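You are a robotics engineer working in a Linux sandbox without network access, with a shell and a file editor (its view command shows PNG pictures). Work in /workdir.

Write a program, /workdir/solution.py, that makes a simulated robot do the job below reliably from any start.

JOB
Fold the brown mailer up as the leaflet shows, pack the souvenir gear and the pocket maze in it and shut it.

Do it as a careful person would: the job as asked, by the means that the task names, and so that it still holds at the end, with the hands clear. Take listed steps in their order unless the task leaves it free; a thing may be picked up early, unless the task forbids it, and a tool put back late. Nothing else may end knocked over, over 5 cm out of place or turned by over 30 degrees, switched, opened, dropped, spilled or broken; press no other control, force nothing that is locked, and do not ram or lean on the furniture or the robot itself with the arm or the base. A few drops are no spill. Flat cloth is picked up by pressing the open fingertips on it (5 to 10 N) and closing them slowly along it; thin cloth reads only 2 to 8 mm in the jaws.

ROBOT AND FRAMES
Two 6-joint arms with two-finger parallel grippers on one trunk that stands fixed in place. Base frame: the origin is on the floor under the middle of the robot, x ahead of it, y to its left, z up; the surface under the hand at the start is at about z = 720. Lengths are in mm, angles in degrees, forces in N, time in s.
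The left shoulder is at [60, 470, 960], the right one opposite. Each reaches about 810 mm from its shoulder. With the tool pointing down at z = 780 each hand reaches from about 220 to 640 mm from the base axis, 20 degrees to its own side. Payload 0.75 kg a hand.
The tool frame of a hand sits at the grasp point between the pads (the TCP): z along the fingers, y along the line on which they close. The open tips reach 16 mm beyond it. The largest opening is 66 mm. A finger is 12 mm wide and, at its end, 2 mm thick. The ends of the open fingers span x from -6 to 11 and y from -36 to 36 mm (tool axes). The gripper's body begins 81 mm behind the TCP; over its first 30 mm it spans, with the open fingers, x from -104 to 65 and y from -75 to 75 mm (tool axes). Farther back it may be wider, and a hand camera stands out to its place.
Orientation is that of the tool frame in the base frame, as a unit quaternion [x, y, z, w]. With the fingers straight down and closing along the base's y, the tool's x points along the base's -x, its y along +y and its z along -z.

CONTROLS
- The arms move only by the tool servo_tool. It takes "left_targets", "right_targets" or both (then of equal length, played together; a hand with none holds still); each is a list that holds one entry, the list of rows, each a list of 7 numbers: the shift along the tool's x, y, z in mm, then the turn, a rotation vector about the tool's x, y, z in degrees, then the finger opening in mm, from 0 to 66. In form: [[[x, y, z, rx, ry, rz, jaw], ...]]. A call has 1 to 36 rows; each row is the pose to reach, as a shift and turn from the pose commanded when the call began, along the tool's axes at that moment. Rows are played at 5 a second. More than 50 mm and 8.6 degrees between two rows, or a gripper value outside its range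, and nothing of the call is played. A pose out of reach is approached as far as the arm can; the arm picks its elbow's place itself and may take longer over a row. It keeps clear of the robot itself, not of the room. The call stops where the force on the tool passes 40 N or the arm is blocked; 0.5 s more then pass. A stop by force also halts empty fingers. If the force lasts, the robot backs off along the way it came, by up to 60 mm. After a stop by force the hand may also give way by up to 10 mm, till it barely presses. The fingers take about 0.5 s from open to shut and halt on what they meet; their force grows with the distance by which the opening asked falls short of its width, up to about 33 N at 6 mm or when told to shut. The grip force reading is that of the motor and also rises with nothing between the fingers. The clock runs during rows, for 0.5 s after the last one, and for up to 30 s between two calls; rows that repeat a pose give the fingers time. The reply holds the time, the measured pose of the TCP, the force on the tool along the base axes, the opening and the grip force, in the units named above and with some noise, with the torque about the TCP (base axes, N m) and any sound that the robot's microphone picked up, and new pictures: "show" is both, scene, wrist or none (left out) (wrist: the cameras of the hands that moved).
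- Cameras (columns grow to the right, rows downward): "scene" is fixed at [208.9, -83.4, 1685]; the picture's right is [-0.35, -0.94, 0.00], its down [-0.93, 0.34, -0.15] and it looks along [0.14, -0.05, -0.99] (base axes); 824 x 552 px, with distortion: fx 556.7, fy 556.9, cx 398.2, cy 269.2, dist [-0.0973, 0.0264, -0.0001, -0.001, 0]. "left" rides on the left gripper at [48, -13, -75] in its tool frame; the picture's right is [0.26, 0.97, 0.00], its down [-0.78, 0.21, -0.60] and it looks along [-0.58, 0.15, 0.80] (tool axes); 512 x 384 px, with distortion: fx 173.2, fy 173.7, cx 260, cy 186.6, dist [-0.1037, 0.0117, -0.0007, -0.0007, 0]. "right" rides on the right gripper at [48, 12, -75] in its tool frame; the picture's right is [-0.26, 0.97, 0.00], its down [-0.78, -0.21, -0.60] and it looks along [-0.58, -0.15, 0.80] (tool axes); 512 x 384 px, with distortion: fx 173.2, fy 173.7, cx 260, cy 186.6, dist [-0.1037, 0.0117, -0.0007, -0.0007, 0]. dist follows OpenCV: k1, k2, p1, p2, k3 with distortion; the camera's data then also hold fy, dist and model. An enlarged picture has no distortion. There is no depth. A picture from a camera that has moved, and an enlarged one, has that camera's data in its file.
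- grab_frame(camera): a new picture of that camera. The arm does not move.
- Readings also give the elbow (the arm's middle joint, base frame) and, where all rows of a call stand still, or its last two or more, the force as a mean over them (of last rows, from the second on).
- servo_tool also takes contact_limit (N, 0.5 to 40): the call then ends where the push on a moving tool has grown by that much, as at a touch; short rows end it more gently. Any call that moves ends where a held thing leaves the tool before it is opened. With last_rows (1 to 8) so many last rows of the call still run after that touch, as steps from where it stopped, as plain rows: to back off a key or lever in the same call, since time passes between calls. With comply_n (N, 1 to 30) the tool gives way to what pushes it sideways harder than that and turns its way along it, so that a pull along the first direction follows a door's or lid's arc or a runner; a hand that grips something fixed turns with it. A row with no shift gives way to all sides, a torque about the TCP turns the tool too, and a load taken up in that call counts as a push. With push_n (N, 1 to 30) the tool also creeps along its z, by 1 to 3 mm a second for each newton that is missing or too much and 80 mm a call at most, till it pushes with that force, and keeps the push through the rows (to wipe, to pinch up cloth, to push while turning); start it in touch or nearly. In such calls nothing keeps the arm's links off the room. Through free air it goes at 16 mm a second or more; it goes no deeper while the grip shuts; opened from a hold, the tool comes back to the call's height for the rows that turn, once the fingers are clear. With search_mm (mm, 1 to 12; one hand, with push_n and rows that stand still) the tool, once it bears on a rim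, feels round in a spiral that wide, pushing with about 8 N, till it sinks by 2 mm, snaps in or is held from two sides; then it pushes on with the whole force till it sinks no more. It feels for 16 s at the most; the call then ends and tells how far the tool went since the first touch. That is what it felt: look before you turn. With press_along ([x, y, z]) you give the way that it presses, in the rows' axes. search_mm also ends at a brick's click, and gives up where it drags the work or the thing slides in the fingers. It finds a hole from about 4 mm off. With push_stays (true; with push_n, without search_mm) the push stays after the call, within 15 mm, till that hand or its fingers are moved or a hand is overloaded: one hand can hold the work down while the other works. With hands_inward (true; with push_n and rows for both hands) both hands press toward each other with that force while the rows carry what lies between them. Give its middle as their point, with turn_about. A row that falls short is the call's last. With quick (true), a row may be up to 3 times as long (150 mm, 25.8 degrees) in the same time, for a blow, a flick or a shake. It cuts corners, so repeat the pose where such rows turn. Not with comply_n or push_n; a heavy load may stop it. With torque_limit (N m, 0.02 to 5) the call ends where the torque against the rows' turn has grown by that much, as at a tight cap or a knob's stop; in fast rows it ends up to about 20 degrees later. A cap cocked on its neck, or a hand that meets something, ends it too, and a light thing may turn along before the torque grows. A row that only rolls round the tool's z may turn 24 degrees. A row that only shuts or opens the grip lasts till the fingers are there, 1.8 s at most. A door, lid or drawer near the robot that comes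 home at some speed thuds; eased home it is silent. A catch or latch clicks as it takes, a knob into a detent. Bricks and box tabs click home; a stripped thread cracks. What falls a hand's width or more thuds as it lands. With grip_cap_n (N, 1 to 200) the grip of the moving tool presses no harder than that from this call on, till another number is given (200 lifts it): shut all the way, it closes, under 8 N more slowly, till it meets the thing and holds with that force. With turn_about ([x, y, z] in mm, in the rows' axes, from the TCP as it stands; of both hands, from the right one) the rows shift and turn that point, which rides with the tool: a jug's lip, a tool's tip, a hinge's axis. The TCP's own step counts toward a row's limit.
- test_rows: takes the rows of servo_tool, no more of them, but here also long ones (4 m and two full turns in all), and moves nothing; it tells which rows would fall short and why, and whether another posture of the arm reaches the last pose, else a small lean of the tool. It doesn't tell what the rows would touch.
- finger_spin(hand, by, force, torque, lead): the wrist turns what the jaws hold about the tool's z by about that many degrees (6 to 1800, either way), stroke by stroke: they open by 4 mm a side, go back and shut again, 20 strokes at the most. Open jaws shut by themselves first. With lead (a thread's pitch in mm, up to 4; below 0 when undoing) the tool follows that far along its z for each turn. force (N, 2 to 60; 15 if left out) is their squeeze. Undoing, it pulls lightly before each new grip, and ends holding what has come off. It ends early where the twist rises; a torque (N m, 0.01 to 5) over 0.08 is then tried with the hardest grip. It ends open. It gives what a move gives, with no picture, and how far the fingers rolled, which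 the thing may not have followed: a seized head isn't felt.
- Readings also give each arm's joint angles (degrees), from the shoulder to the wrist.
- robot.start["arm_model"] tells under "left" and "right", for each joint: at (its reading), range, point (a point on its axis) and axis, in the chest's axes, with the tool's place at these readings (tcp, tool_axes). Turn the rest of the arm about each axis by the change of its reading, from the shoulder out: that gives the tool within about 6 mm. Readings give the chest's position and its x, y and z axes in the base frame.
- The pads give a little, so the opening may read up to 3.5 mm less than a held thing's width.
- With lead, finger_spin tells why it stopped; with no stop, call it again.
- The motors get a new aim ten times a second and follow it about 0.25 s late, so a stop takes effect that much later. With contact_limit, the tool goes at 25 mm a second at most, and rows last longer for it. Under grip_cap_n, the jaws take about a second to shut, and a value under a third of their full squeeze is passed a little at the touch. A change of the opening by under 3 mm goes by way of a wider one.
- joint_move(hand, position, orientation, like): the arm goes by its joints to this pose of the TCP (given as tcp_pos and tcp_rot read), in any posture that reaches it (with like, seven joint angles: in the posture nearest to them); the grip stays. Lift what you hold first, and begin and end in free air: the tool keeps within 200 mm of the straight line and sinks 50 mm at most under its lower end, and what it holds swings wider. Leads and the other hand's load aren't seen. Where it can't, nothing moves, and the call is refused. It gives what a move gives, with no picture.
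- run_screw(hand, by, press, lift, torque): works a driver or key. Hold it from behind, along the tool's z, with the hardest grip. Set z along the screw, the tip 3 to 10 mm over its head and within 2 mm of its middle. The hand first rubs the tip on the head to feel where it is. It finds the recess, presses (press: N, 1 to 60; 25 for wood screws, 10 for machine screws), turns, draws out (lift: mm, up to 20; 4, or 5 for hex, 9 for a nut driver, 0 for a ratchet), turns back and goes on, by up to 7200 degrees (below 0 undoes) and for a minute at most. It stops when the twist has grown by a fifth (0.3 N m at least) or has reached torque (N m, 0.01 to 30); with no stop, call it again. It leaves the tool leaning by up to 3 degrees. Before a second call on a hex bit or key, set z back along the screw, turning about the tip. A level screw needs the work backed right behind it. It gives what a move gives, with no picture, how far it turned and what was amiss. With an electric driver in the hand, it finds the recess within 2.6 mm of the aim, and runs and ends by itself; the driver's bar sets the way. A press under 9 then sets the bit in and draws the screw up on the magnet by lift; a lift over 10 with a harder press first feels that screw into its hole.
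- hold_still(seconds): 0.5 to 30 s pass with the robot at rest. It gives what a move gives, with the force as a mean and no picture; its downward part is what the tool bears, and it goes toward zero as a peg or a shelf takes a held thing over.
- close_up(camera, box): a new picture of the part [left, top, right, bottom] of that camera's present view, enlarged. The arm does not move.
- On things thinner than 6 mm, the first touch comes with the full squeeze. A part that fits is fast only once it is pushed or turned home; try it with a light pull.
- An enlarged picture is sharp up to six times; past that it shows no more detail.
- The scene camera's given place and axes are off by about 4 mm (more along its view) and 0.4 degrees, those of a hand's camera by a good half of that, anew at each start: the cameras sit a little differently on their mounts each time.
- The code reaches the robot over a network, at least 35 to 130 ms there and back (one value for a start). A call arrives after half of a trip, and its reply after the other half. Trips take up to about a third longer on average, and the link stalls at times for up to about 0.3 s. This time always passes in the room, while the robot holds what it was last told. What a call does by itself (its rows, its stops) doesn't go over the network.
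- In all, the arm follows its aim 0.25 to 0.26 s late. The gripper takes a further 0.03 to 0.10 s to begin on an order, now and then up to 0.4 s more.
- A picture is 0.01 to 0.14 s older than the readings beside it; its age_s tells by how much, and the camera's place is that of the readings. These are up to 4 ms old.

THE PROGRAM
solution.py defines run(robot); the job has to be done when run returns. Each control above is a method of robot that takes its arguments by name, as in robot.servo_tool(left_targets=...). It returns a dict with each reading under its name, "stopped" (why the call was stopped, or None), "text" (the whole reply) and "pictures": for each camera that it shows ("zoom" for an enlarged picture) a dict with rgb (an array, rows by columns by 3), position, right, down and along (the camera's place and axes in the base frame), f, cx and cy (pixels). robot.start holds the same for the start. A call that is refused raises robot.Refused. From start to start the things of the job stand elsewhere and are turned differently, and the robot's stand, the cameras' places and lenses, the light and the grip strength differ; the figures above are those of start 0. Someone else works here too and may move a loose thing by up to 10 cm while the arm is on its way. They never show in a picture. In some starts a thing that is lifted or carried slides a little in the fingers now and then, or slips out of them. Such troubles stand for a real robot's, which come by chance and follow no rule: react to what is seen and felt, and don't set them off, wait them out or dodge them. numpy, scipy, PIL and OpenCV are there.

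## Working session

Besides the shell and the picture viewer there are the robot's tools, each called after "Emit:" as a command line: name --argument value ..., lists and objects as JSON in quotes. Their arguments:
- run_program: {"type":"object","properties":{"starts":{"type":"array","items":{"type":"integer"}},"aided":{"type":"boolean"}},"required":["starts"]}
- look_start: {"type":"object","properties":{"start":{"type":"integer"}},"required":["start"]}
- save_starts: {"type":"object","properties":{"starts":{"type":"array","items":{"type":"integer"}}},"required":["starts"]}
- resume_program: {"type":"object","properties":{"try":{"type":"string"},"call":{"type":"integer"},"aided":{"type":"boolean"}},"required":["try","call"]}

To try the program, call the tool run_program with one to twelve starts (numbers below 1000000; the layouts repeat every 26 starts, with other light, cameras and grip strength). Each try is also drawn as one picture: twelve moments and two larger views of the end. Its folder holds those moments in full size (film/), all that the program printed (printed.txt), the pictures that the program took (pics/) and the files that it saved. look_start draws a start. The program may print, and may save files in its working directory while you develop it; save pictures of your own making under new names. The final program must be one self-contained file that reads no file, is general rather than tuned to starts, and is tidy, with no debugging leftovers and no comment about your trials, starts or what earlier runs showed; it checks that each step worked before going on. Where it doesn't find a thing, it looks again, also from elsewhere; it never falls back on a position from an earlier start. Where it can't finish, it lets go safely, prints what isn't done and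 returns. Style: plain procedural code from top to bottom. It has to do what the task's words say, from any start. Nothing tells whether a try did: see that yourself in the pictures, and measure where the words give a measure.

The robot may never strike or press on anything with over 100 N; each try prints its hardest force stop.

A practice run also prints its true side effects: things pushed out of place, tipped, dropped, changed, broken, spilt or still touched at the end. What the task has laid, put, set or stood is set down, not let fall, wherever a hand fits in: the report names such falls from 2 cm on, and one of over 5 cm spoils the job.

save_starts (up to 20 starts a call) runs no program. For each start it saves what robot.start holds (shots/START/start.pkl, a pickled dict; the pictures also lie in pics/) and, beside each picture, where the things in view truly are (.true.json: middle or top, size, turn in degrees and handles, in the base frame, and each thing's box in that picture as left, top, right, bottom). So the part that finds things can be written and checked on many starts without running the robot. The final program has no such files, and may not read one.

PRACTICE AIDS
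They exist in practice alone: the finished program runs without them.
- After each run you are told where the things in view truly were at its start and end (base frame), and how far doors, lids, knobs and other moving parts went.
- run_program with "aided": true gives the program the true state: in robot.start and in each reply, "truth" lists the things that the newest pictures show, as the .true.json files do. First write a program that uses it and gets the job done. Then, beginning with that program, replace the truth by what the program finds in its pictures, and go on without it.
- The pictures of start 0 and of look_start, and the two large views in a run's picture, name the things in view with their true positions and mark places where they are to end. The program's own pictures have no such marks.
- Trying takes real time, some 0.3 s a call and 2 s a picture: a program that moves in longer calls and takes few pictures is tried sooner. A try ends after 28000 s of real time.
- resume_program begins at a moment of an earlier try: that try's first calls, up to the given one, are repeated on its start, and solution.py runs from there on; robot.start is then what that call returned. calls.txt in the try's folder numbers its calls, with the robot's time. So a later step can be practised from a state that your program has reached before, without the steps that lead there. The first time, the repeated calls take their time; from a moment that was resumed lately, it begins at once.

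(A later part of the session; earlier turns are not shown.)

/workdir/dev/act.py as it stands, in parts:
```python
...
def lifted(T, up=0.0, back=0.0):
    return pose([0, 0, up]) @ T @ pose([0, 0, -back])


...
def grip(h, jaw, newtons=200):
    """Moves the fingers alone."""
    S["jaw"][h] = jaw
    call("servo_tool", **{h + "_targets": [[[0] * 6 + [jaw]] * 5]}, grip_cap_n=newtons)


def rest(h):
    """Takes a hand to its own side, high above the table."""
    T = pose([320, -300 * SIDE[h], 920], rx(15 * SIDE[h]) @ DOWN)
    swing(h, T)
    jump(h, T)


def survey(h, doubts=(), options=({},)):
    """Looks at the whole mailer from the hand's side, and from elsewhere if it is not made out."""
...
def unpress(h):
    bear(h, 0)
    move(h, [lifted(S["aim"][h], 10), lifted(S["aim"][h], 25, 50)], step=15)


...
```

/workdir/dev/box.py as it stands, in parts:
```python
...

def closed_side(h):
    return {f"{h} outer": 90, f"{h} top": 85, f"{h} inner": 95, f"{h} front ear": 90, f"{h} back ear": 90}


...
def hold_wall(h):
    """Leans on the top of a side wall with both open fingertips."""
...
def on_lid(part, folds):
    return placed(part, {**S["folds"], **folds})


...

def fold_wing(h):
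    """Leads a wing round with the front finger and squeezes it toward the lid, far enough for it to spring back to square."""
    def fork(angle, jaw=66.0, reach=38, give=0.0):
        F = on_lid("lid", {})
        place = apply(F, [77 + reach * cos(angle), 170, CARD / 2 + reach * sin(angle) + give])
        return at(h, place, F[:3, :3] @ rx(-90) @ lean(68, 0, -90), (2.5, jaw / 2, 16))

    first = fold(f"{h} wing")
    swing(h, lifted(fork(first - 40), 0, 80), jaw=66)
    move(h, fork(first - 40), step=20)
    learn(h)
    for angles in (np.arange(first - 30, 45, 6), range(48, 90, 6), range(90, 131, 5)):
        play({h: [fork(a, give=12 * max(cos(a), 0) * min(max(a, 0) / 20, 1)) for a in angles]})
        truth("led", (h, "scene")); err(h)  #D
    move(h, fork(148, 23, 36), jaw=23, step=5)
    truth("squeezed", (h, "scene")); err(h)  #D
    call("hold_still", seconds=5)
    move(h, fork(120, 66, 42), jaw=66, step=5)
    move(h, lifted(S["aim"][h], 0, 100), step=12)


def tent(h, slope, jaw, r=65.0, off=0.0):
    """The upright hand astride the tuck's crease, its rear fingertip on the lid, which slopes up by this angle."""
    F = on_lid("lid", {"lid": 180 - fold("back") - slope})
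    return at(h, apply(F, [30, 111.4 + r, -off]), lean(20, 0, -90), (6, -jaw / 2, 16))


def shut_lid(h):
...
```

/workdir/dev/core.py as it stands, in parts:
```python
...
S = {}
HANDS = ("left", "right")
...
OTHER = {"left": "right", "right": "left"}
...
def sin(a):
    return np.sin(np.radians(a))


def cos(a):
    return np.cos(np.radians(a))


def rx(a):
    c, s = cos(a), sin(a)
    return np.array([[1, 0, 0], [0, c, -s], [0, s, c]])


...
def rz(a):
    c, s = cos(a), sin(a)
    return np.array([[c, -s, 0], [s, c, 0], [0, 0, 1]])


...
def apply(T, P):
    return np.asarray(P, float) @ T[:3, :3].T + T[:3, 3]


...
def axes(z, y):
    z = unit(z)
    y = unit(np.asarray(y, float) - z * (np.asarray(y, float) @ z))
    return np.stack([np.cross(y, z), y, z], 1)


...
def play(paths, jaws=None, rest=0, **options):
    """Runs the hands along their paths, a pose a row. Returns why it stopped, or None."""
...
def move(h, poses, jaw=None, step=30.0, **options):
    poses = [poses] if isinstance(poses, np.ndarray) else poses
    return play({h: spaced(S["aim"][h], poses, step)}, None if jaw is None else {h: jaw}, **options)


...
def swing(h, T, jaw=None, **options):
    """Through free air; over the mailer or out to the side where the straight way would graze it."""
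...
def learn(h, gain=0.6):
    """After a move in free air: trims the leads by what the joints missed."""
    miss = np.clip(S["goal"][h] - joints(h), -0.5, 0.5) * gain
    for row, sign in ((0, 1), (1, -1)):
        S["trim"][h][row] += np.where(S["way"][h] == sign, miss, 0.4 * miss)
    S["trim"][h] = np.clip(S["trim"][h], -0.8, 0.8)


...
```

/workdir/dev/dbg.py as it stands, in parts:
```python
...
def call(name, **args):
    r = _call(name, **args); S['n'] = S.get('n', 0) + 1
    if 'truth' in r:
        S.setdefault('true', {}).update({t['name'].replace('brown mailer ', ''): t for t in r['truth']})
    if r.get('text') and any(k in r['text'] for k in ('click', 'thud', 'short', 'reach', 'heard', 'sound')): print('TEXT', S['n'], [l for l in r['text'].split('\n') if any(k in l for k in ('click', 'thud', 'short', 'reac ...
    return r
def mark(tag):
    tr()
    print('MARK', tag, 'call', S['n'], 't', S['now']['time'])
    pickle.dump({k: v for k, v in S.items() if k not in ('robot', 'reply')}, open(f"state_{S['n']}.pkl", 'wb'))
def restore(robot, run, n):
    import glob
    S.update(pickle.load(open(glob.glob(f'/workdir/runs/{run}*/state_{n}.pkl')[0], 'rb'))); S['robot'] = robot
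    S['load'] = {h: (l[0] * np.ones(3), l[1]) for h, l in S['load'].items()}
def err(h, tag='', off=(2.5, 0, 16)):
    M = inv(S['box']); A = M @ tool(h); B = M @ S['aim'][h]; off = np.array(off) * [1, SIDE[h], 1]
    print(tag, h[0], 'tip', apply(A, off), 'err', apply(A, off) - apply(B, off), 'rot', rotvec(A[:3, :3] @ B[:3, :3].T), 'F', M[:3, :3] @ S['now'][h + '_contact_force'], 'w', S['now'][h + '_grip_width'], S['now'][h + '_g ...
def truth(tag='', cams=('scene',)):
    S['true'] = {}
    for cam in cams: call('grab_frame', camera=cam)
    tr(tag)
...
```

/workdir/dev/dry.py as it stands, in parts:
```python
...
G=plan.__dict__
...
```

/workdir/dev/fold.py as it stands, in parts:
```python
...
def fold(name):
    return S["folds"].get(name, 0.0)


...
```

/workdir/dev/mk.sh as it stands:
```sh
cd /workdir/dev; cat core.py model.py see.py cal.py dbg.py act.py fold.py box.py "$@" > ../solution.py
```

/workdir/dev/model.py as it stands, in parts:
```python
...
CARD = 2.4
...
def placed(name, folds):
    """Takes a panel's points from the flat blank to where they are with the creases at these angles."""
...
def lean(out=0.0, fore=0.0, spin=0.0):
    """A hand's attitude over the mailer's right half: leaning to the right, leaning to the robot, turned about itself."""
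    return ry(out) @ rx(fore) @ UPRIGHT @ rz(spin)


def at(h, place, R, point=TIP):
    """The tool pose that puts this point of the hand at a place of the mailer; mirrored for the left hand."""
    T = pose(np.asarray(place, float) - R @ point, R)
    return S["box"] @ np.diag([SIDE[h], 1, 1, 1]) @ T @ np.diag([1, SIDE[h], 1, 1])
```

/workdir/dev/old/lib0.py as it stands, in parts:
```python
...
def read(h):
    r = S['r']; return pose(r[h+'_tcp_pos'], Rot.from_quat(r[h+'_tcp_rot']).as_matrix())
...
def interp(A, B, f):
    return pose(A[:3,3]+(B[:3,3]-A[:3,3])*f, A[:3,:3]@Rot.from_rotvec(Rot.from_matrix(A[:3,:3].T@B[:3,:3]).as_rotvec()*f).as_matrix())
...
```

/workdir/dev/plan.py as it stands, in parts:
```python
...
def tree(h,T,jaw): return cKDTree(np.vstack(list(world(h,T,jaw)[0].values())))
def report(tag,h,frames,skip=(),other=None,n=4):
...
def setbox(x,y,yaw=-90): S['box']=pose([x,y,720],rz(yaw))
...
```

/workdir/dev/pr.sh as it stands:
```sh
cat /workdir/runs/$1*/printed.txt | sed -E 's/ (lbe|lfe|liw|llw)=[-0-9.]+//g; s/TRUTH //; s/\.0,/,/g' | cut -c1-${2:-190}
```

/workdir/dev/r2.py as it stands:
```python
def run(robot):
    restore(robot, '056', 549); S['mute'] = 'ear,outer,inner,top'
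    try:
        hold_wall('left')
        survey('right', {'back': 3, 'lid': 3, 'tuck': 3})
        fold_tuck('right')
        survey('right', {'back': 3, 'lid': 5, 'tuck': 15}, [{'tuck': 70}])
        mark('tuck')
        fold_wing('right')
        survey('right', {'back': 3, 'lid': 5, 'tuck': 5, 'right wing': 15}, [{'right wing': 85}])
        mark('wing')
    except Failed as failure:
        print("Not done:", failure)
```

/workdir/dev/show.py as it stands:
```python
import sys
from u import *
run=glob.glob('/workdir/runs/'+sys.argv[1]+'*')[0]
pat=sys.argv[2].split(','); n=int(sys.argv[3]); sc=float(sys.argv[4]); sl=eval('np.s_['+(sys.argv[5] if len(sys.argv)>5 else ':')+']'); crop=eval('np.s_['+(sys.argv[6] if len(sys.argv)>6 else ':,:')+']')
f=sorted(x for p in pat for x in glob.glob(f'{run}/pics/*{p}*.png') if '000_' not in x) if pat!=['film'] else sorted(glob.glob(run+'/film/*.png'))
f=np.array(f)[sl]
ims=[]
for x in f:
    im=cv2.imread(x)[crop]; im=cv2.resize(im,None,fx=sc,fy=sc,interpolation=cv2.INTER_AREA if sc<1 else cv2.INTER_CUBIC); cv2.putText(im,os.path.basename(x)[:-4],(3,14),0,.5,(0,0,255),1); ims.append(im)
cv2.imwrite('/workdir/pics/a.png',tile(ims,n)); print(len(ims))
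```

Emit:
resume_program --try "056_start23" --call 549 --aided true

```text
start 23: the program ran to its end; ended at 1079 s after 39 calls; force stops 0; side effects: mailer left side is still touched; mailer left roll is still touched; picture: runs/057_start23/film.png
truly, at the start (base frame, mm): brown mailer middle [297.0, -27.0, 721.0], turned -95.0 degrees; souvenir gear middle [378.0, -250.0, 728.0], turned -75.0 degrees; brown mailer inside top [301.0, -27.0, 723.0], turned -95.0 degrees; pocket maze middle [591.0, -198.0, 728.0], turned 14.0 degrees; brown mailer left outer wall middle [308.0, 91.0, 721.0], turned to -0.0 degrees (shut 90.0, open 0.0); brown mailer left back ear middle [387.0, 73.0, 721.0], turned to 0.0 degrees (shut 90.0, open 0.0); brown mailer left wall top middle [311.0, 123.0, 721.0], turned to 0.0 degrees (shut 90.0, open 0.0); brown mailer left inner wall middle [314.0, 156.0, 721.0], turned to 0.0 degrees (shut 90.0, open 0.0); brown mailer back wall middle [379.0, -34.0, 721.0], turned to -0.0 degrees (shut 90.0, open 0.0); brown mailer left front ear middle [227.0, 88.0, 721.0], turned to -0.0 degrees (shut 90.0, open 0.0); brown mailer left lid wing middle [468.0, 56.0, 721.0], turned to 0.0 degrees (shut 90.0, open 0.0); brown mailer front wall middle [216.0, -19.0, 721.0], turned to 0.0 degrees (shut 90.0, open 0.0); brown mailer lid middle [459.0, -42.0, 721.0], turned to -0.0 degrees (shut 90.0, open 0.0); brown mailer right lid wing middle [450.0, -140.0, 721.0], turned to 0.0 degrees (shut 90.0, open 0.0); brown mailer right back ear middle [367.0, -142.0, 721.0], turned to 0.0 degrees (shut 90.0, open 0.0); brown mailer right inner wall middle [280.0, -209.0, 721.0], turned to 0.0 degrees (shut 90.0, open 0.0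)
truly, at the end (base frame, mm): brown mailer middle [323.0, 37.0, 722.0], turned -99.0 degrees; souvenir gear middle [315.0, 12.0, 732.0], turned -64.0 degrees; brown mailer inside top [327.0, 36.0, 723.0], turned -99.0 degrees; pocket maze middle [349.0, 74.0, 731.0], turned 10.0 degrees; brown mailer left wall top middle [337.0, 121.0, 781.0], turned to 82.7 degrees (shut 90.0, open 0.0); brown mailer left outer wall middle [338.0, 124.0, 751.0], turned to 89.6 degrees (shut 90.0, open 0.0); brown mailer left inner wall middle [337.0, 117.0, 752.0], turned to 96.6 degrees (shut 90.0, open 0.0); brown mailer right lid wing middle [349.0, -66.0, 832.0], turned to 17.3 degrees (shut 90.0, open 0.0); brown mailer left lid wing middle [384.0, 127.0, 831.0], turned to 10.4 degrees (shut 90.0, open 0.0); brown mailer front wall middle [272.0, 45.0, 751.0], turned to 90.4 degrees (shut 90.0, open 0.0); brown mailer right wall top middle [309.0, -47.0, 782.0], turned to 83.6 degrees (shut 90.0, open 0.0); brown mailer lid middle [371.0, 29.0, 832.0], turned to 1.5 degrees (shut 90.0, open 0.0); brown mailer back wall middle [375.0, 28.0, 752.0], turned to 91.3 degrees (shut 90.0, open 0.0); brown mailer tuck flap middle [345.0, 34.0, 891.0], turned to 67.8 degrees (shut 90.0, open 0.0); brown mailer right outer wall middle [309.0, -50.0, 752.0], turned to 89.6 degrees (shut 90.0, open 0.0); brown mailer right back ear middle [338.0, -52.0, 750.0], turned to 89.5 degrees (shut 90.0, open 0.0)
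truly, parts that move: brown mailer left outer wall turns from 90 (shut) to 0 (open) degrees: -0 at the start, -0 to 90.5 on the way, 89.6 at the end; brown mailer left back ear turns from 90 (shut) to 0 (open) degrees: 0 at the start, 0 to 90.6 on the way, 90.6 at the end; brown mailer left wall top turns from 90 (shut) to 0 (open) degrees: 0 at the start, 0 to 82.7 on the way, 82.7 at the end; brown mailer left inner wall turns from 90 (shut) to 0 (open) degrees: 0 at the start, 0 to 96.8 on the way, 96.6 at the end; brown mailer back wall turns from 90 (shut) to 0 (open) degrees: -0 at the start, -0 to 91.3 on the way, 91.3 at the end; brown mailer left front ear turns from 90 (shut) to 0 (open) degrees: -0 at the start, -0 to 90.2 on the way, 90.1 at the end; brown mailer left lid wing turns from 90 (shut) to 0 (open) degrees: 0 at the start, 0 to 14.7 on the way, 10.4 at the end; brown mailer front wall turns from 90 (shut) to 0 (open) degrees: 0 at the start, 0 to 90.5 on the way, 90.4 at the end
  fit right 0.87 [338.1  44.2] -90.6 moved [-1.4 -0.4] b=82.7 l=2.5 t=-1.6
survey TRUTH [338.0, 44.0, 722.0] -90.0 0 bw=84.0 fw=90.5 llw=14.7
gripped TRUTH [338.0, 44.0, 722.0] -90.0 0 bw=84.0 fw=90.5 llw=14.7
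 r tip [ 51.4  73.7 190. ] err [-0.6  2.3  1.2] rot [-0.   0.3 -0.2] F [ 4.3 -5.8  3. ] w 2.0 20.9
turned TRUTH [340.0, 45.0, 722.0] -89.0 0 fw=90.4 llw=14.7 l=3.1 tf=120.0
 r tip [ 50.7  42.  148. ] err [-1.3 -1.7  0.5] rot [-0.7  0.3  0.6] F [ 2.5 -6.2  5.5] w 2.4 20.6
  fit right 0.69 0.81 [338.3  44.1] -89.0 moved [0.1 0.2] b=80.9 l=5.1 t=70.0
survey TRUTH [340.0, 45.0, 722.0] -89.0 0 bw=83.9 fw=90.4 llw=14.6 tf=68.8
 TRUTH None None None 
MARK tuck call 569 t 1049.9
detour right [20, 25] 25
led TRUTH [337.0, 43.0, 723.0] -91.0 1 fw=90.4 llw=14.6 l=8.2 rlw=30.6
 r tip [108.8  70.8 119.1] err [3.6 6.3 1.1] rot [ 0.2 -0.2 -0.6] F [-0.3  9.6 -6. ] w 65.3 0.0
led TRUTH [336.0, 43.0, 723.0] -91.0 1 fw=90.4 llw=14.6 l=9.3 rlw=27.3 tf=68.5
 r tip [ 85.7  68.  119.7] err [4.7 8.1 1.3] rot [ 0.1  0.1 -1. ] F [ 9.3 -4.6  3.7] w 65.2 0.0
led TRUTH [335.0, 42.0, 723.0] -92.0 1 bw=91.3 fw=90.4 llw=13.0 l=9.9 rlw=19.0 tf=67.9
 r tip [ 55.9  77.4 119.5] err [3.3 7.7 1.9] rot [-0.   0.1 -1. ] F [ 8.5 -5.6  2.5] w 65.2 0.0
squeezed TRUTH [334.0, 42.0, 723.0] -93.0 1 bw=91.3 fw=90.4 llw=13.0 l=5.3 rlw=18.7 tf=67.9
 r tip [ 48.4  63.4 119.4] err [1.9 5.1 1. ] rot [ 0.4 -0.1 -0.4] F [-1.7  8.7 -5.9] w 22.7 0.0
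detour right [13, 25] 25
  fit right 0.33 0.76 [321.3  30.4] -100.9 moved [ 13.4 -17.2] b=87.9 l=5.5 t=68.3 rw=115.3
survey TRUTH [323.0, 37.0, 722.0] -99.0 0 bw=91.3 fw=90.4 llw=10.4 rlw=17.3 tf=67.8
 TRUTH None None None 
MARK wing call 588 t 1079.0
```

```bash
cd /workdir/dev; ls ../runs/057*/pics | grep png; python3 show.py 057 right 3 0.9 "4:10"
```

```text
617_right.png
623_right.png
628_right.png
629_scene.png
631_right.png
632_scene.png
638_right.png
642_right.png
643_scene.png
645_right.png
646_scene.png
648_right.png
649_scene.png
651_right.png
652_scene.png
657_right.png
6
```

View /workdir/pics/a.png

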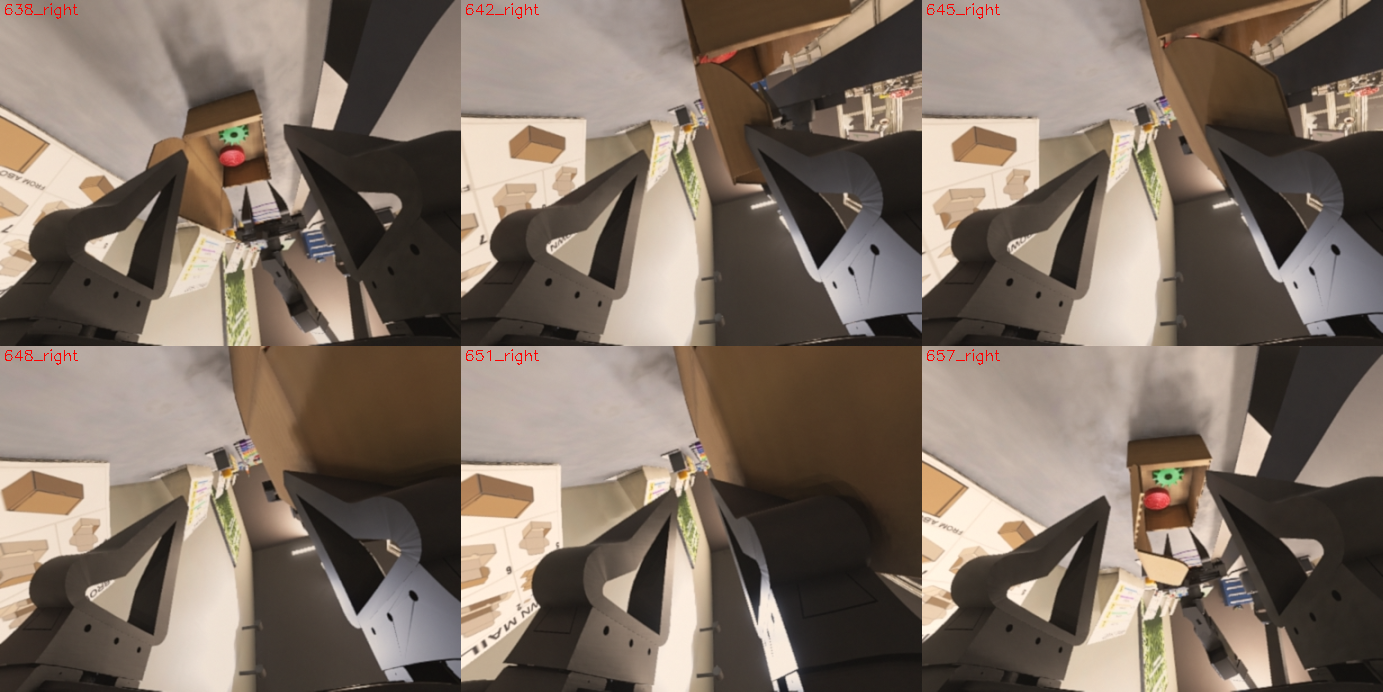

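```bash
cd /workdir/dev; cat > p12.py <<'E'
from dry import *
g=lambda n:G[n]
BOX={**g('closed_side')('left'),**g('closed_side')('right'),'front':90,'back':84,'lid':1,'tuck':69}
setbox(338,42)
def holder(h): return at(h, [87, -20, 62.6], lean(28, 4, 90))
S['folds']=dict(BOX)
for h in HANDS[::-1]:
  o=tree(OTHER[h],holder(OTHER[h]),46)
  for spin in (0,180):
    for lam in (40,55,70):
        def key(a):
            F=placed('right wing',{**BOX,'right wing':a})
            R=F[:3,:3]@axes([-sin(lam),-cos(lam),0],[0,0,1])@rz(spin)
            return at(h,apply(F,[111,170,1.2]),R)
        for last in (90,105):
            report(f'{h[0]} {spin} {lam} {last}',h,[(key(a),0,{**BOX,f'{h} wing':a}) for a in np.linspace(0,last,6)],skip=(f'{h} wing',),other=o,n=3)
E
python3 p12.py | cut -c1-200
```

```text
r 0 40 90 finger-tuck[ 77 23 136] 3; q5[111 40 134] 7; tip-lid[102 31 135] 28; | q3 [97. 88.] q4 [ 54. -42.] q5min 13.0 q6 [-89.  92.]
r 0 40 105 finger-tuck[ 66 24 136] 0; q5[108 37 135] 5; tip-lid[ 66 24 136] 27; | q3 [97. 73.] q4 [ 54. -39.] q5min 11.0 q6 [-89.  99.]
r 0 55 90 q6[114 38 132] 8; q4[114 38 132] 8; q5[114 38 132] 12; | q3 [104.  93.] q4 [ 82. -64.] q5min 16.0 q6 [-118.  113.]
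r 0 55 105 q6[111 34 132] -15; q4[111 34 132] -9; q5[111 34 132] 10; | q3 [104.  76.] q4 [ 82. -55.] q5min 15.0 q6 [-118.  112.]
r 0 70 90 q6[116 36 129] -7; q4[116 36 129] -6; tip-lid[105 26 129] 30; | q3 [108.  95.] q4 [101. -81.] q5min 42.0 q6 [-138.  130.]
r 0 70 105 q6[113 32 129] -14; q4[113 32 129] -9; finger-tuck[ 65 18 130] 28; | q3 [108.  76.] q4 [101. -68.] q5min 41.0 q6 [-138.  122.]
r 180 40 90 finger-tuck[ 77 19 133] 3; q5[114 38 131] 6; q6[114 38 131] 17; | q3 [97. 88.] q4 [ 54. -43.] q5min 12.0 q6 [ 90. -87.]
r 180 40 105 q6[111 34 132] -13; finger-tuck[ 65 20 133] 0; q5[111 34 132] 4; | q3 [97. 74.] q4 [ 54. -39.] q5min 10.0 q6 [ 90. -81.]
r 180 55 90 d405-platform[ 77 16 130] 6; q4[116 36 128] 7; q5[116 36 128] 14; | q3 [104.  93.] q4 [ 82. -64.] q5min 17.0 q6 [ 61. -66.]
r 180 55 105 q4[113 32 128] -9; d405-platform[ 82 16 130] 4; finger-tuck[ 64 18 129] 11; | q3 [104.  76.] q4 [ 82. -55.] q5min 16.0 q6 [ 61. -68.]
r 180 70 90 q4[117 35 124] -6; d405-platform[ 77 14 126] 9; tip-lid[106 24 125] 30; | q3 [108.  95.] q4 [102. -82.] q5min 42.0 q6 [ 41. -49.]
r 180 70 105 q4[114 31 124] -9; d405-platform[ 82 15 126] 8; finger-tuck[ 64 16 126] 27; | q3 [108.  76.] q4 [102. -68.] q5min 42.0 q6 [ 41. -57.]
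l 0 40 90 q5[-102  31 135] 1; finger-tuck[-77 23 136] 4; tip-lid[-102  31 135] 28; | q3 [108. 108.] q4 [ 56. -49.] q5min 9.0 q6 [-101.   97.]
l 0 40 105 finger-tuck[-66 24 136] 0; q5[-108  37 135] 0; tip-lid[-66 24 136] 27; | q3 [108.  97.] q4 [ 56. -43.] q5min 8.0 q6 [-101.  104.]
l 0 55 90 q6[-104  28 133] -0; q4[-104  28 133] 14; finger-tuck[-77 19 133] 19; | q3 [114. 114.] q4 [ 79. -74.] q5min 21.0 q6 [-126.  124.]
l 0 55 105 q6[-111  34 132] 1; q4[-111  34 132] 3; finger-tuck[-65 21 133] 11; | q3 [114. 100.] q4 [ 79. -60.] q5min 22.0 q6 [-126.  121.]
l 0 70 90 q6[-105  26 129] -11; q4[-105  26 129] 5; tip-lid[-105  26 129] 30; | q3 [116. 116.] q4 [ 94. -90.] q5min 48.0 q6 [-143.  143.]
l 0 70 105 q6[-113  32 129] -8; q4[-113  32 129] -7; finger-tuck[-65 18 130] 28; | q3 [116. 101.] q4 [ 94. -74.] q5min 49.0 q6 [-143.  134.]
l 180 40 90 q5[-104  27 132] 0; finger-tuck[-77 19 133] 3; tip-lid[-104  27 132] 28; | q3 [109. 109.] q4 [ 57. -49.] q5min 8.0 q6 [ 77. -82.]
l 180 40 105 q5[-111  34 132] -0; finger-tuck[-65 20 133] 0; tip-lid[-65 20 133] 27; | q3 [109.  98.] q4 [ 57. -43.] q5min 8.0 q6 [ 77. -75.]
l 180 55 90 d405-platform[-77 16 130] 6; q4[-106  25 129] 13; finger-tuck[-77 16 130] 18; | q3 [114. 114.] q4 [ 79. -74.] q5min 22.0 q6 [ 53. -55.]
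l 180 55 105 q4[-113  32 128] 2; d405-platform[-82 16 130] 4; finger-tuck[-64 18 129] 11; | q3 [114. 100.] q4 [ 79. -60.] q5min 23.0 q6 [ 53. -58.]
l 180 70 90 q4[-106  24 125] 5; d405-platform[-77 14 126] 9; tip-lid[-106  24 125] 30; | q3 [116. 116.] q4 [ 94. -90.] q5min 49.0 q6 [ 36. -36.]
l 180 70 105 q4[-114  31 124] -7; d405-platform[-82 15 126] 8; finger-tuck[-64 16 126] 27; | q3 [116. 101.] q4 [ 94. -74.] q5min 49.0 q6 [ 36. -45.]
```

```bash
cd /workdir/dev; cat > p12.py <<'E'
from dry import *
g=lambda n:G[n]
BOX={**g('closed_side')('left'),**g('closed_side')('right'),'front':90,'back':84,'lid':1,'tuck':69}
setbox(338,42)
def holder(h): return at(h, [87, -20, 62.6], lean(28, 4, 90))
S['folds']=dict(BOX)
for h in HANDS[::-1]:
  o=tree(OTHER[h],holder(OTHER[h]),46)
  for spin in (0,180):
    for lam in (22,30,36):
        def key(a):
            F=placed('right wing',{**BOX,'right wing':a})
            R=F[:3,:3]@axes([-sin(lam),-cos(lam),0],[0,0,1])@rz(spin)
            return at(h,apply(F,[112,176,1.2]),R)
        for last in (70,80):
            report(f'{h[0]} {spin} {lam} {last}',h,[(key(a),0,{**BOX,f'{h} wing':a}) for a in np.linspace(0,last,6)],skip=(f'{h} wing',),other=o,n=3)
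E
python3 p12.py | cut -c1-200
```

```text
r 0 22 70 finger-tuck[ 90 29 143] 0; tip-lid[ 99 34 143] 28; q5[106 40 142] 50; | q3 [83. 87.] q4 [ 24. -12.] q5min 42.0 q6 [-60.  45.]
r 0 22 80 finger-tuck[ 84 28 143] 0; tip-lid[103 37 142] 28; q5[103 37 142] 51; | q3 [83. 82.] q4 [ 24. -15.] q5min 42.0 q6 [-60.  57.]
r 0 30 70 finger-tuck[ 91 27 143] 4; tip-lid[107 38 142] 28; q5[107 38 142] 31; | q3 [90. 94.] q4 [ 36. -23.] q5min 29.0 q6 [-71.  55.]
r 0 30 80 finger-tuck[ 84 25 143] 0; tip-lid[104 35 142] 28; q5[104 35 142] 32; | q3 [90. 89.] q4 [ 36. -26.] q5min 29.0 q6 [-71.  68.]
r 0 36 70 finger-tuck[ 91 26 142] 9; q5[108 37 141] 16; tip-lid[108 37 141] 28; | q3 [94. 98.] q4 [ 46. -34.] q5min 19.0 q6 [-81.  67.]
r 0 36 80 finger-tuck[ 84 24 142] 4; q5[105 34 141] 18; tip-lid[105 34 141] 28; | q3 [94. 93.] q4 [ 46. -36.] q5min 20.0 q6 [-81.  77.]
r 180 22 70 q6[109 37 141] -14; finger-tuck[ 92 25 142] 0; tip-lid[101 30 141] 28; | q3 [85. 88.] q4 [ 24. -12.] q5min 41.0 q6 [ 119. -135.]
r 180 22 80 q6[106 33 141] -4; finger-tuck[ 85 23 142] 0; tip-lid[106 33 141] 28; | q3 [85. 83.] q4 [ 24. -15.] q5min 41.0 q6 [ 119. -122.]
r 180 30 70 q6[111 35 139] -14; finger-tuck[ 92 23 140] 4; tip-lid[111 35 139] 28; | q3 [91. 95.] q4 [ 36. -23.] q5min 28.0 q6 [ 108. -124.]
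r 180 30 80 finger-tuck[ 85 21 141] 0; q6[107 32 140] 1; tip-lid[107 32 140] 28; | q3 [91. 89.] q4 [ 36. -27.] q5min 29.0 q6 [ 108. -112.]
r 180 36 70 q6[112 34 138] -13; finger-tuck[ 93 22 139] 9; q5[112 34 138] 15; | q3 [95. 99.] q4 [ 46. -35.] q5min 18.0 q6 [  98. -112.]
r 180 36 80 finger-tuck[ 85 20 140] 3; q6[108 31 139] 8; q5[108 31 139] 17; | q3 [95. 93.] q4 [ 46. -37.] q5min 19.0 q6 [  98. -102.]
l 0 22 70 finger-tuck[-90 29 143] 0; tip-lid[-99 34 143] 28; q5[-106  40 142] 42; | q3 [ 98. 105.] q4 [ 27. -11.] q5min 36.0 q6 [-72.  39.]
l 0 22 80 finger-tuck[-84 28 143] 0; tip-lid[-103  37 142] 28; q5[-103  37 142] 41; | q3 [ 98. 102.] q4 [ 27. -16.] q5min 36.0 q6 [-72.  53.]
l 0 30 70 finger-tuck[-91 27 143] 4; q5[-107  38 142] 23; tip-lid[-107  38 142] 28; | q3 [103. 112.] q4 [ 39. -24.] q5min 24.0 q6 [-84.  52.]
l 0 30 80 finger-tuck[-84 25 143] 0; q5[-104  35 142] 23; tip-lid[-104  35 142] 28; | q3 [103. 108.] q4 [ 39. -29.] q5min 23.0 q6 [-84.  67.]
l 0 36 70 finger-tuck[-91 26 142] 9; q5[-108  37 141] 10; tip-lid[-108  37 141] 28; | q3 [106. 116.] q4 [ 49. -39.] q5min 15.0 q6 [-94.  68.]
l 0 36 80 finger-tuck[-84 24 142] 4; q5[-105  34 141] 8; tip-lid[-105  34 141] 28; | q3 [106. 112.] q4 [ 49. -41.] q5min 14.0 q6 [-94.  80.]
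l 180 22 70 q6[-109  37 141] -4; finger-tuck[-92 25 142] 0; tip-lid[-101  30 141] 28; | q3 [ 99. 107.] q4 [ 27. -12.] q5min 35.0 q6 [ 108. -140.]
l 180 22 80 q6[-106  33 141] -14; finger-tuck[-85 23 142] 0; tip-lid[-106  33 141] 28; | q3 [ 99. 103.] q4 [ 27. -16.] q5min 35.0 q6 [ 108. -126.]
l 180 30 70 q6[-111  35 139] 1; finger-tuck[-92 23 140] 4; q5[-111  35 139] 22; | q3 [104. 113.] q4 [ 39. -25.] q5min 23.0 q6 [  95. -127.]
l 180 30 80 q6[-107  32 140] -14; finger-tuck[-85 21 141] 0; q5[-107  32 140] 22; | q3 [104. 109.] q4 [ 39. -29.] q5min 22.0 q6 [  95. -112.]
l 180 36 70 q5[-112  34 138] 9; finger-tuck[-93 22 139] 9; q6[-112  34 138] 12; | q3 [107. 117.] q4 [ 49. -40.] q5min 14.0 q6 [  85. -111.]
l 180 36 80 q6[-108  31 139] -14; finger-tuck[-85 20 140] 3; q5[-108  31 139] 7; | q3 [107. 113.] q4 [ 49. -42.] q5min 13.0 q6 [ 85. -99.]
```

```bash
cd /workdir/dev; python3 - <<'E'
s=open('box.py').read()
a=s.index("def fold_wing"); b=s.index("def tent")
s=s[:a]+'''def turn_wing(h):
    """Takes a wing from above and turns it as far as the tuck flap allows."""
    def key(angle):
        F = on_lid("right wing", {"right wing": angle, "back": np.interp(angle, [first, 50], [fold("back"), 90])})
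        return at(h, apply(F, [112, 176, CARD / 2]), F[:3, :3] @ axes([-sin(30), -cos(30), 0], [0, 0, 1]))

    first = min(fold(f"{h} wing"), 45)
    swing(h, lifted(key(first), 0, 70), jaw=44)
    move(h, key(first), step=15)
    learn(h)
    grip(h, 0)
    truth("gripped", (h,)); err(h)  #D
    play({h: [key(a) for a in np.r_[first:72:4, 72]]}, rest=5)
    truth("turned", (h,)); err(h)  #D
    play({h: [key(a) for a in range(66, 41, -6)]})
    grip(h, 20)
    move(h, lifted(S["aim"][h], 0, 70))
    S["folds"].update({f"{h} wing": 40, "back": 90})


def fold_wing(h):
    """Leads a wing round with the front finger and squeezes it toward the lid, far enough for it to spring back to square."""
    def fork(angle, jaw, reach=37):
        F = on_lid("lid", {})
        place = apply(F, [77 + reach * cos(angle), 170, CARD / 2 + reach * sin(angle) + 5 * max(cos(angle), 0)])
        return at(h, place, F[:3, :3] @ rx(-90) @ lean(68, 0, -90), (2.5, jaw / 2, 16))

    first = fold(f"{h} wing")
    swing(h, lifted(fork(first - 30, 52), 0, 80), jaw=52)
    move(h, fork(first - 30, 52), step=20)
    learn(h)
    truth("beside", (h,)); err(h)  #D
    play({h: [fork(a, 52) for a in np.r_[first - 24:70:5]]})
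    truth("led", (h,)); err(h)  #D
    play({h: [fork(a, 52) for a in range(72, 101, 4)]})
    truth("led", (h,)); err(h)  #D
    angles, jaws = (104, 108, 112, 118, 126, 134, 142, 149), (48, 44, 40, 37, 33.5, 30, 26.5, 23)
    play({h: [fork(a, jaw) for a, jaw in zip(angles, jaws)]}, {h: jaws}, rest=2)
    truth("squeezed", (h,)); err(h)  #D
    call("hold_still", seconds=5)
    play({h: [fork(a, jaw) for a, jaw in zip(angles[::-1], jaws[::-1])]}, {h: jaws[::-1]})
    move(h, [fork(80, 48), lifted(fork(80, 48), 0, 80)], step=10)


'''+s[b:]
open('box.py','w').write(s)
E
cat > r2.py <<'E'


def run(robot):
    restore(robot, '057', 569); S['mute'] = 'ear,outer,inner,top'
    try:
        turn_wing('right')
        survey('right', {'back': 5, 'lid': 5, 'tuck': 5, 'right wing': 10})
        mark('turned')
        fold_wing('right')
        survey('right', {'back': 5, 'lid': 5, 'tuck': 5, 'right wing': 15}, [{'right wing': 85}])
        mark('wing')
    except Failed as failure:
        print("Not done:", failure)
E
sh mk.sh r2.py
```

```text
(no output)
```

Emit:
resume_program --try "057_start23" --call 569 --aided true

```text
start 23: the program ran to its end; ended at 1100 s after 25 calls; force stops 0; side effects: mailer left side is still touched; mailer left roll is still touched; picture: runs/058_start23/film.png
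truly, at the start (base frame, mm): brown mailer middle [297.0, -27.0, 721.0], turned -95.0 degrees; souvenir gear middle [378.0, -250.0, 728.0], turned -75.0 degrees; brown mailer inside top [301.0, -27.0, 723.0], turned -95.0 degrees; pocket maze middle [591.0, -198.0, 728.0], turned 14.0 degrees; brown mailer left outer wall middle [308.0, 91.0, 721.0], turned to -0.0 degrees (shut 90.0, open 0.0); brown mailer left back ear middle [387.0, 73.0, 721.0], turned to 0.0 degrees (shut 90.0, open 0.0); brown mailer left wall top middle [311.0, 123.0, 721.0], turned to 0.0 degrees (shut 90.0, open 0.0); brown mailer left inner wall middle [314.0, 156.0, 721.0], turned to 0.0 degrees (shut 90.0, open 0.0); brown mailer back wall middle [379.0, -34.0, 721.0], turned to -0.0 degrees (shut 90.0, open 0.0); brown mailer left front ear middle [227.0, 88.0, 721.0], turned to -0.0 degrees (shut 90.0, open 0.0); brown mailer left lid wing middle [468.0, 56.0, 721.0], turned to 0.0 degrees (shut 90.0, open 0.0); brown mailer front wall middle [216.0, -19.0, 721.0], turned to 0.0 degrees (shut 90.0, open 0.0); brown mailer lid middle [459.0, -42.0, 721.0], turned to -0.0 degrees (shut 90.0, open 0.0); brown mailer right lid wing middle [450.0, -140.0, 721.0], turned to 0.0 degrees (shut 90.0, open 0.0); brown mailer right back ear middle [367.0, -142.0, 721.0], turned to 0.0 degrees (shut 90.0, open 0.0); brown mailer right inner wall middle [280.0, -209.0, 721.0], turned to 0.0 degrees (shut 90.0, open 0.0)
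truly, at the end (base frame, mm): brown mailer middle [337.0, 43.0, 722.0], turned -91.0 degrees; souvenir gear middle [334.0, 17.0, 732.0], turned -55.0 degrees; brown mailer inside top [341.0, 43.0, 723.0], turned -91.0 degrees; pocket maze middle [357.0, 84.0, 731.0], turned 19.0 degrees; brown mailer left wall top middle [338.0, 127.0, 781.0], turned to 82.7 degrees (shut 90.0, open 0.0); brown mailer left outer wall middle [338.0, 131.0, 751.0], turned to 90.3 degrees (shut 90.0, open 0.0); brown mailer left inner wall middle [338.0, 124.0, 752.0], turned to 96.5 degrees (shut 90.0, open 0.0); brown mailer left back ear middle [370.0, 128.0, 751.0], turned to 89.8 degrees (shut 90.0, open 0.0); brown mailer left lid wing middle [393.0, 140.0, 832.0], turned to 14.6 degrees (shut 90.0, open 0.0); brown mailer right lid wing middle [375.0, -36.0, 833.0], turned to 86.5 degrees (shut 90.0, open 0.0); brown mailer front wall middle [285.0, 44.0, 751.0], turned to 90.3 degrees (shut 90.0, open 0.0); brown mailer right wall top middle [336.0, -42.0, 781.0], turned to 83.6 degrees (shut 90.0, open 0.0); brown mailer lid middle [397.0, 42.0, 831.0], turned to 0.1 degrees (shut 90.0, open 0.0); brown mailer back wall middle [392.0, 42.0, 751.0], turned to 86.2 degrees (shut 90.0, open 0.0); brown mailer tuck flap middle [377.0, 43.0, 893.0], turned to 68.2 degrees (shut 90.0, open 0.0); brown mailer right outer wall middle [336.0, -46.0, 751.0], turned to 89.5 degrees (shut 90.0, open 0.0)
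truly, parts that move: brown mailer left outer wall turns from 90 (shut) to 0 (open) degrees: -0 at the start, -0 to 90.4 on the way, 90.3 at the end; brown mailer left back ear turns from 90 (shut) to 0 (open) degrees: 0 at the start, 0 to 90 on the way, 89.8 at the end; brown mailer left wall top turns from 90 (shut) to 0 (open) degrees: 0 at the start, 0 to 82.7 on the way, 82.7 at the end; brown mailer left inner wall turns from 90 (shut) to 0 (open) degrees: 0 at the start, 0 to 96.8 on the way, 96.5 at the end; brown mailer back wall turns from 90 (shut) to 0 (open) degrees: -0 at the start, -0 to 86.2 on the way, 86.2 at the end; brown mailer left front ear turns from 90 (shut) to 0 (open) degrees: -0 at the start, -0 to 90 on the way, 89.8 at the end; brown mailer left lid wing turns from 90 (shut) to 0 (open) degrees: 0 at the start, 0 to 14.7 on the way, 14.6 at the end; brown mailer front wall turns from 90 (shut) to 0 (open) degrees: 0 at the start, 0 to 90.5 on the way, 90.3 at the end
gripped TRUTH [340.0, 45.0, 722.0] -89.0 0 bw=83.9 fw=90.4 llw=14.6 tf=68.6
 r tip [109.6  66.4 125. ] err [-2.4  0.1  1.1] rot [ 0.   0.3 -0. ] F [ 6.9 -7.3  1.3] w 2.3 21.4
turned TRUTH [338.0, 44.0, 722.0] -90.0 0 llw=14.6 l=9.1 rlw=70.8 tf=68.6
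 r tip [ 89.1  17.3 122.6] err [1.3 3.9 1. ] rot [ 0.3  0.2 -0.3] F [10.9 -2.4  3.2] w 1.9 21.3
  fit right 0.65 0.62 [338.4  43.1] -90.6 moved [1.  0.1] b=82.5 l=15.9 t=70.2 rw=26.6
survey TRUTH [339.0, 44.0, 722.0] -90.0 0 bw=85.8 fw=90.4 llw=14.6 rlw=35.5 tf=68.6
 TRUTH None None None 
MARK turned call 580 t 1069.3
beside TRUTH [339.0, 44.0, 722.0] -90.0 0 fw=90.4 llw=14.6 rlw=35.5
 r tip [114.   74.6 121.2] err [0.1 0.2 0.2] rot [0.  0.  0.3] F [ 5.  -6.   3.3] w 52.1 0.1
led TRUTH [338.0, 44.0, 722.0] -90.0 0 fw=90.4 llw=14.6 l=3.9 rlw=75.8
 r tip [ 91.8  43.9 116.5] err [0.7 2.3 0.4] rot [-0.1  0.3 -0.5] F [ 6.6 -4.3  5. ] w 51.6 0.1
led TRUTH [339.0, 44.0, 722.0] -90.0 0 llw=14.6 l=3.7 rlw=103.8 tf=68.6
 r tip [ 70.8  43.2 116.4] err [0.2 2.  0.2] rot [ 0.1  0.1 -0.4] F [ 7.  -5.4  5. ] w 52.0 0.0
squeezed TRUTH [339.0, 44.0, 722.0] -90.0 0 llw=14.6 l=5.4 rlw=150.8 tf=68.3
 r tip [ 46.1  48.1 115.7] err [ 0.9  4.  -0.9] rot [-0.1 -0.  -0.5] F [ 5.8 -2.8  4.8] w 25.7 1.9
detour right [18, 25] 25
  fit right 0.69 0.81 [335.2  40.4] -90.9 moved [ 2.7 -3.2] b=84.2 l=2.8 t=74.2 rw=103.8
survey TRUTH [337.0, 43.0, 722.0] -91.0 0 bw=86.2 fw=90.3 llw=14.6 rlw=86.5 tf=68.2
 TRUTH None None None 
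MARK wing call 594 t 1099.8
```

```bash
cd /workdir/dev
cat > r2.py <<'E'


def run(robot):
    restore(robot, '058', 594); S['mute'] = 'ear,outer,inner,top'
    try:
        S['folds'].update({'right wing': 87, 'back': 86, 'lid': 1, 'tuck': 69})
        unpress('left')
        survey('left', {'back': 3, 'lid': 3, 'left wing': 5})
        hold_wall('right')
        turn_wing('left')
        S['folds'].update({'back': 86, 'lid': 1, 'left wing': 36})
        fold_wing('left')
        S['folds'].update({'left wing': 87})
        survey('left', {'back': 3, 'lid': 3, 'tuck': 3})
        mark('wings')
        shut_lid('left')
        unpress('right')
        rest('left'); rest('right')
        truth('end', ('scene',))
    except Failed as failure:
        print("Not done:", failure)
E
sh mk.sh r2.py
```

```text
(no output)
```

Emit:
resume_program --try "058_start23" --call 594 --aided true

```text
start 23: the program ran to its end; ended at 1218 s after 67 calls; force stops 0; side effects: none; picture: runs/059_start23/film.png
truly, at the start (base frame, mm): brown mailer middle [297.0, -27.0, 721.0], turned -95.0 degrees; souvenir gear middle [378.0, -250.0, 728.0], turned -75.0 degrees; brown mailer inside top [301.0, -27.0, 723.0], turned -95.0 degrees; pocket maze middle [591.0, -198.0, 728.0], turned 14.0 degrees; brown mailer left outer wall middle [308.0, 91.0, 721.0], turned to -0.0 degrees (shut 90.0, open 0.0); brown mailer left back ear middle [387.0, 73.0, 721.0], turned to 0.0 degrees (shut 90.0, open 0.0); brown mailer left wall top middle [311.0, 123.0, 721.0], turned to 0.0 degrees (shut 90.0, open 0.0); brown mailer left inner wall middle [314.0, 156.0, 721.0], turned to 0.0 degrees (shut 90.0, open 0.0); brown mailer back wall middle [379.0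, -34.0, 721.0], turned to -0.0 degrees (shut 90.0, open 0.0); brown mailer left front ear middle [227.0, 88.0, 721.0], turned to -0.0 degrees (shut 90.0, open 0.0); brown mailer left lid wing middle [468.0, 56.0, 721.0], turned to 0.0 degrees (shut 90.0, open 0.0); brown mailer front wall middle [216.0, -19.0, 721.0], turned to 0.0 degrees (shut 90.0, open 0.0); brown mailer lid middle [459.0, -42.0, 721.0], turned to -0.0 degrees (shut 90.0, open 0.0); brown mailer right lid wing middle [450.0, -140.0, 721.0], turned to 0.0 degrees (shut 90.0, open 0.0); brown mailer right back ear middle [367.0, -142.0, 721.0], turned to 0.0 degrees (shut 90.0, open 0.0); brown mailer right inner wall middle [280.0, -209.0, 721.0], turned to 0.0 degrees (shut 90.0, open 0.0)
truly, at the end (base frame, mm): brown mailer middle [311.0, 64.0, 721.0], turned -78.0 degrees; souvenir gear middle [313.0, 38.0, 731.0], turned -42.0 degrees; brown mailer inside top [315.0, 65.0, 723.0], turned -78.0 degrees; pocket maze middle [319.0, 109.0, 731.0], turned 32.0 degrees; brown mailer left lid wing middle [316.0, 146.0, 828.0], turned to 86.2 degrees (shut 90.0, open 0.0); brown mailer left wall top middle [293.0, 147.0, 781.0], turned to 82.8 degrees (shut 90.0, open 0.0); brown mailer left outer wall middle [292.0, 151.0, 751.0], turned to 89.6 degrees (shut 90.0, open 0.0); brown mailer left inner wall middle [294.0, 144.0, 752.0], turned to 96.5 degrees (shut 90.0, open 0.0); brown mailer tuck flap middle [322.0, 67.0, 888.0], turned to 65.3 degrees (shut 90.0, open 0.0); brown mailer lid middle [354.0, 74.0, 831.0], turned to 7.2 degrees (shut 90.0, open 0.0); brown mailer back wall middle [362.0, 75.0, 751.0], turned to 91.3 degrees (shut 90.0, open 0.0); brown mailer front wall middle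 [260.0, 53.0, 751.0], turned to 90.2 degrees (shut 90.0, open 0.0); brown mailer right lid wing middle [350.0, -8.0, 828.0], turned to 85.9 degrees (shut 90.0, open 0.0); brown mailer right wall top middle [329.0, -19.0, 780.0], turned to 93.0 degrees (shut 90.0, open 0.0); brown mailer right outer wall middle [330.0, -22.0, 751.0], turned to 89.5 degrees (shut 90.0, open 0.0); brown mailer right inner wall middle [329.0, -15.0, 751.0], turned to 86.3 degrees (shut 90.0, open 0.0)
truly, parts that move: brown mailer left outer wall turns from 90 (shut) to 0 (open) degrees: -0 at the start, -0 to 90.4 on the way, 89.6 at the end; brown mailer left back ear turns from 90 (shut) to 0 (open) degrees: 0 at the start, 0 to 90 on the way, 89.5 at the end; brown mailer left wall top turns from 90 (shut) to 0 (open) degrees: 0 at the start, 0 to 82.8 on the way, 82.8 at the end; brown mailer left inner wall turns from 90 (shut) to 0 (open) degrees: 0 at the start, 0 to 96.7 on the way, 96.5 at the end; brown mailer back wall turns from 90 (shut) to 0 (open) degrees: -0 at the start, -0 to 91.3 on the way, 91.3 at the end; brown mailer left front ear turns from 90 (shut) to 0 (open) degrees: -0 at the start, -0 to -0 on the way, -0 at the end; brown mailer left lid wing turns from 90 (shut) to 0 (open) degrees: 0 at the start, 0 to 147.5 on the way, 86.2 at the end; brown mailer front wall turns from 90 (shut) to 0 (open) degrees: 0 at the start, 0 to 90.4 on the way, 90.2 at the end
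7
turned TRUTH [334.0, 45.0, 722.0] -89.0 0 llw=69.7 l=9.3 rlw=85.9 tf=68.3
 l tip [-88.6  13.7 120.9] err [-0.8  1.5  0.1] rot [0.1 0.1 0.2] F [-8.1 -2.4  2.5] w 1.8 21.3
beside TRUTH [335.0, 45.0, 722.0] -90.0 0 bw=86.3 fw=90.3 llw=35.0 rlw=85.9
 l tip [-113.4   76.5  116.3] err [ 0.4 -0.2 -1.4] rot [-0.1  0.1 -0.1] F [-2.2 -6.1  3.4] w 52.5 0.1
led TRUTH [335.0, 45.0, 722.0] -90.0 0 fw=90.3 llw=69.2 l=2.1 rlw=85.9
 l tip [-93.8  52.1 119.1] err [-2.3  2.5 -0. ] rot [0.3 0.3 0.4] F [-1.2  6.7 -6.3] w 51.7 0.1
led TRUTH [336.0, 45.0, 722.0] -90.0 0 fw=90.3 llw=107.6 l=2.9 rlw=85.9 tf=68.2
 l tip [-73.   51.4 118.4] err [-2.4  2.2 -0.7] rot [-0.1  0.2  0.8] F [-5.6 -5.5  4.1] w 51.7 0.1
squeezed TRUTH [339.0, 43.0, 722.0] -92.0 0 fw=90.3 llw=147.4 rlw=85.8 tf=68.2
 l tip [-46.3  53.8 118.3] err [-1.   1.8 -0.7] rot [-0.3  0.2  0.7] F [-4.8 -5.3  4.1] w 23.3 0.8
  fit left 0.78 [338.   44.9] -94.0 moved [-1.3  3.2] b=83.2 l=6.2 t=66.6
survey TRUTH [340.0, 43.0, 722.0] -93.0 0 bw=86.3 fw=90.3 llw=86.3 rlw=85.8 tf=68.2
 TRUTH None None None 
MARK wings call 627 t 1171.7
detour left [16, 24] 24
astride TRUTH [340.0, 43.0, 722.0] -93.0 0 bw=86.3 fw=90.3 llw=86.3 rlw=85.8 tf=68.2
 l tip [-26.   39.7 136. ] err [ 0.7 -0.7  0.2] rot [-0.2 -0.2 -0. ] F [0.9 1.4 3.8] w 66.0 0.0
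lowered TRUTH [339.0, 44.0, 722.0] -92.0 0 fw=90.2 llw=86.3 l=9.3 rlw=85.8 tf=68.2
 l tip [-27.   10.3 133. ] err [-0.3  4.2  3.4] rot [ 0.6 -0.3  0.2] F [ 6.4  8.7 -0.2] w 66.0 0.1
lowered TRUTH [338.0, 44.0, 722.0] -92.0 0 bw=91.3 fw=90.2 llw=86.3 l=17.0 rlw=88.2 tf=68.2
 l tip [-26.4  -2.9 126.4] err [0.4 7.  7.4] rot [ 1.3 -0.6  0.3] F [4.1 8.5 1.1] w 66.0 0.2
lowered TRUTH [337.0, 45.0, 721.0] -91.0 0 bw=91.3 fw=90.2 llw=86.3 l=23.9 rlw=91.4 tf=70.3
 l tip [-25.7  -8.5 116.3] err [ 1.  14.1 12.6] rot [ 2.5 -1.2  0.1] F [ 0.1  7.  17.2] w 66.1 0.0
bent TRUTH [337.0, 45.0, 721.0] -91.0 0 bw=91.3 fw=90.2 llw=86.3 l=8.9 rlw=86.0 tf=89.4
 l tip [-26.4  11.8 120.6] err [ 0.3 18.5 16.9] rot [ 3.2 -1.6  0. ] F [-9.2  1.4 11.1] w 55.0 18.5
in TRUTH [337.0, 45.0, 721.0] -91.0 0 bw=91.3 fw=90.2 llw=86.3 l=11.7 rlw=86.0 tf=95.7
 l tip [-25.7  10.  112.8] err [ 1.  28.3 28.5] rot [ 4.8 -2.6  0.3] F [-3.5 11.7 23.2] w 55.4 19.4
shut TRUTH [333.0, 46.0, 721.0] -89.0 0 bw=91.3 fw=90.2 llw=86.3 l=22.8 rlw=87.8 tf=94.2
 l tip [-23.4  -5.1  96.2] err [ 3.3 33.5 36.3] rot [ 5.9 -3.6  0.1] F [-10.2   9.7  32. ] w 66.1 0.1
end TRUTH [311.0, 64.0, 721.0] -78.0 0 bw=91.3 fw=90.2 llw=86.2 l=7.2 rlw=85.9 tf=65.3
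```

```bash
cd /workdir/dev; sh pr.sh 059 | head -8;  ls ../runs/059*/pics | grep png | tr '\n' ' '; python3 show.py 059 left 3 0.9 "8:14"; cp ../pics/a.png ../pics/b.png;  python3 show.py 059 scene 3 2 "0:6" "200:400,240:470"
```

```text
  fit left 0.67 0.68 [334.7  43.8] -92.6 moved [-3.4 -0.5] b=81.9 l=6.3 lw=14.9
survey [337, 42, 721.0] -91.0 0 bw=85.9 fw=90.3 rlw=85.9 tf=68.3
gripped [338, 43, 722.0] -92.0 0 fw=90.3 rlw=85.9 tf=68.3
 l tip [-108.6   54.5  123.4] err [ 2.2  0.7 -1. ] rot [ 0.2 -0.   0.1] F [-2.3 -2.2  2.5] w 2.1 21.7
turned [334, 45, 722.0] -89.0 0 l=9.3 rlw=85.9 tf=68.3
 l tip [-88.6  13.7 120.9] err [-0.8  1.5  0.1] rot [0.1 0.1 0.2] F [-8.1 -2.4  2.5] w 1.8 21.3
beside [335, 45, 722.0] -90.0 0 bw=86.3 fw=90.3 rlw=85.9
 l tip [-113.4   76.5  116.3] err [ 0.4 -0.2 -1.4] rot [-0.1  0.1 -0.1] F [-2.2 -6.1  3.4] w 52.5 0.1
666_right.png 672_left.png 681_left.png 683_left.png 689_left.png 691_left.png 693_left.png 695_left.png 701_left.png 704_left.png 705_scene.png 707_left.png 708_scene.png 710_left.png 711_scene.png 713_left.png 714_scene.png 716_left.png 717_scene.png 719_left.png 720_scene.png 724_left.png 725_scene.png 735_scene.png 6
6
```

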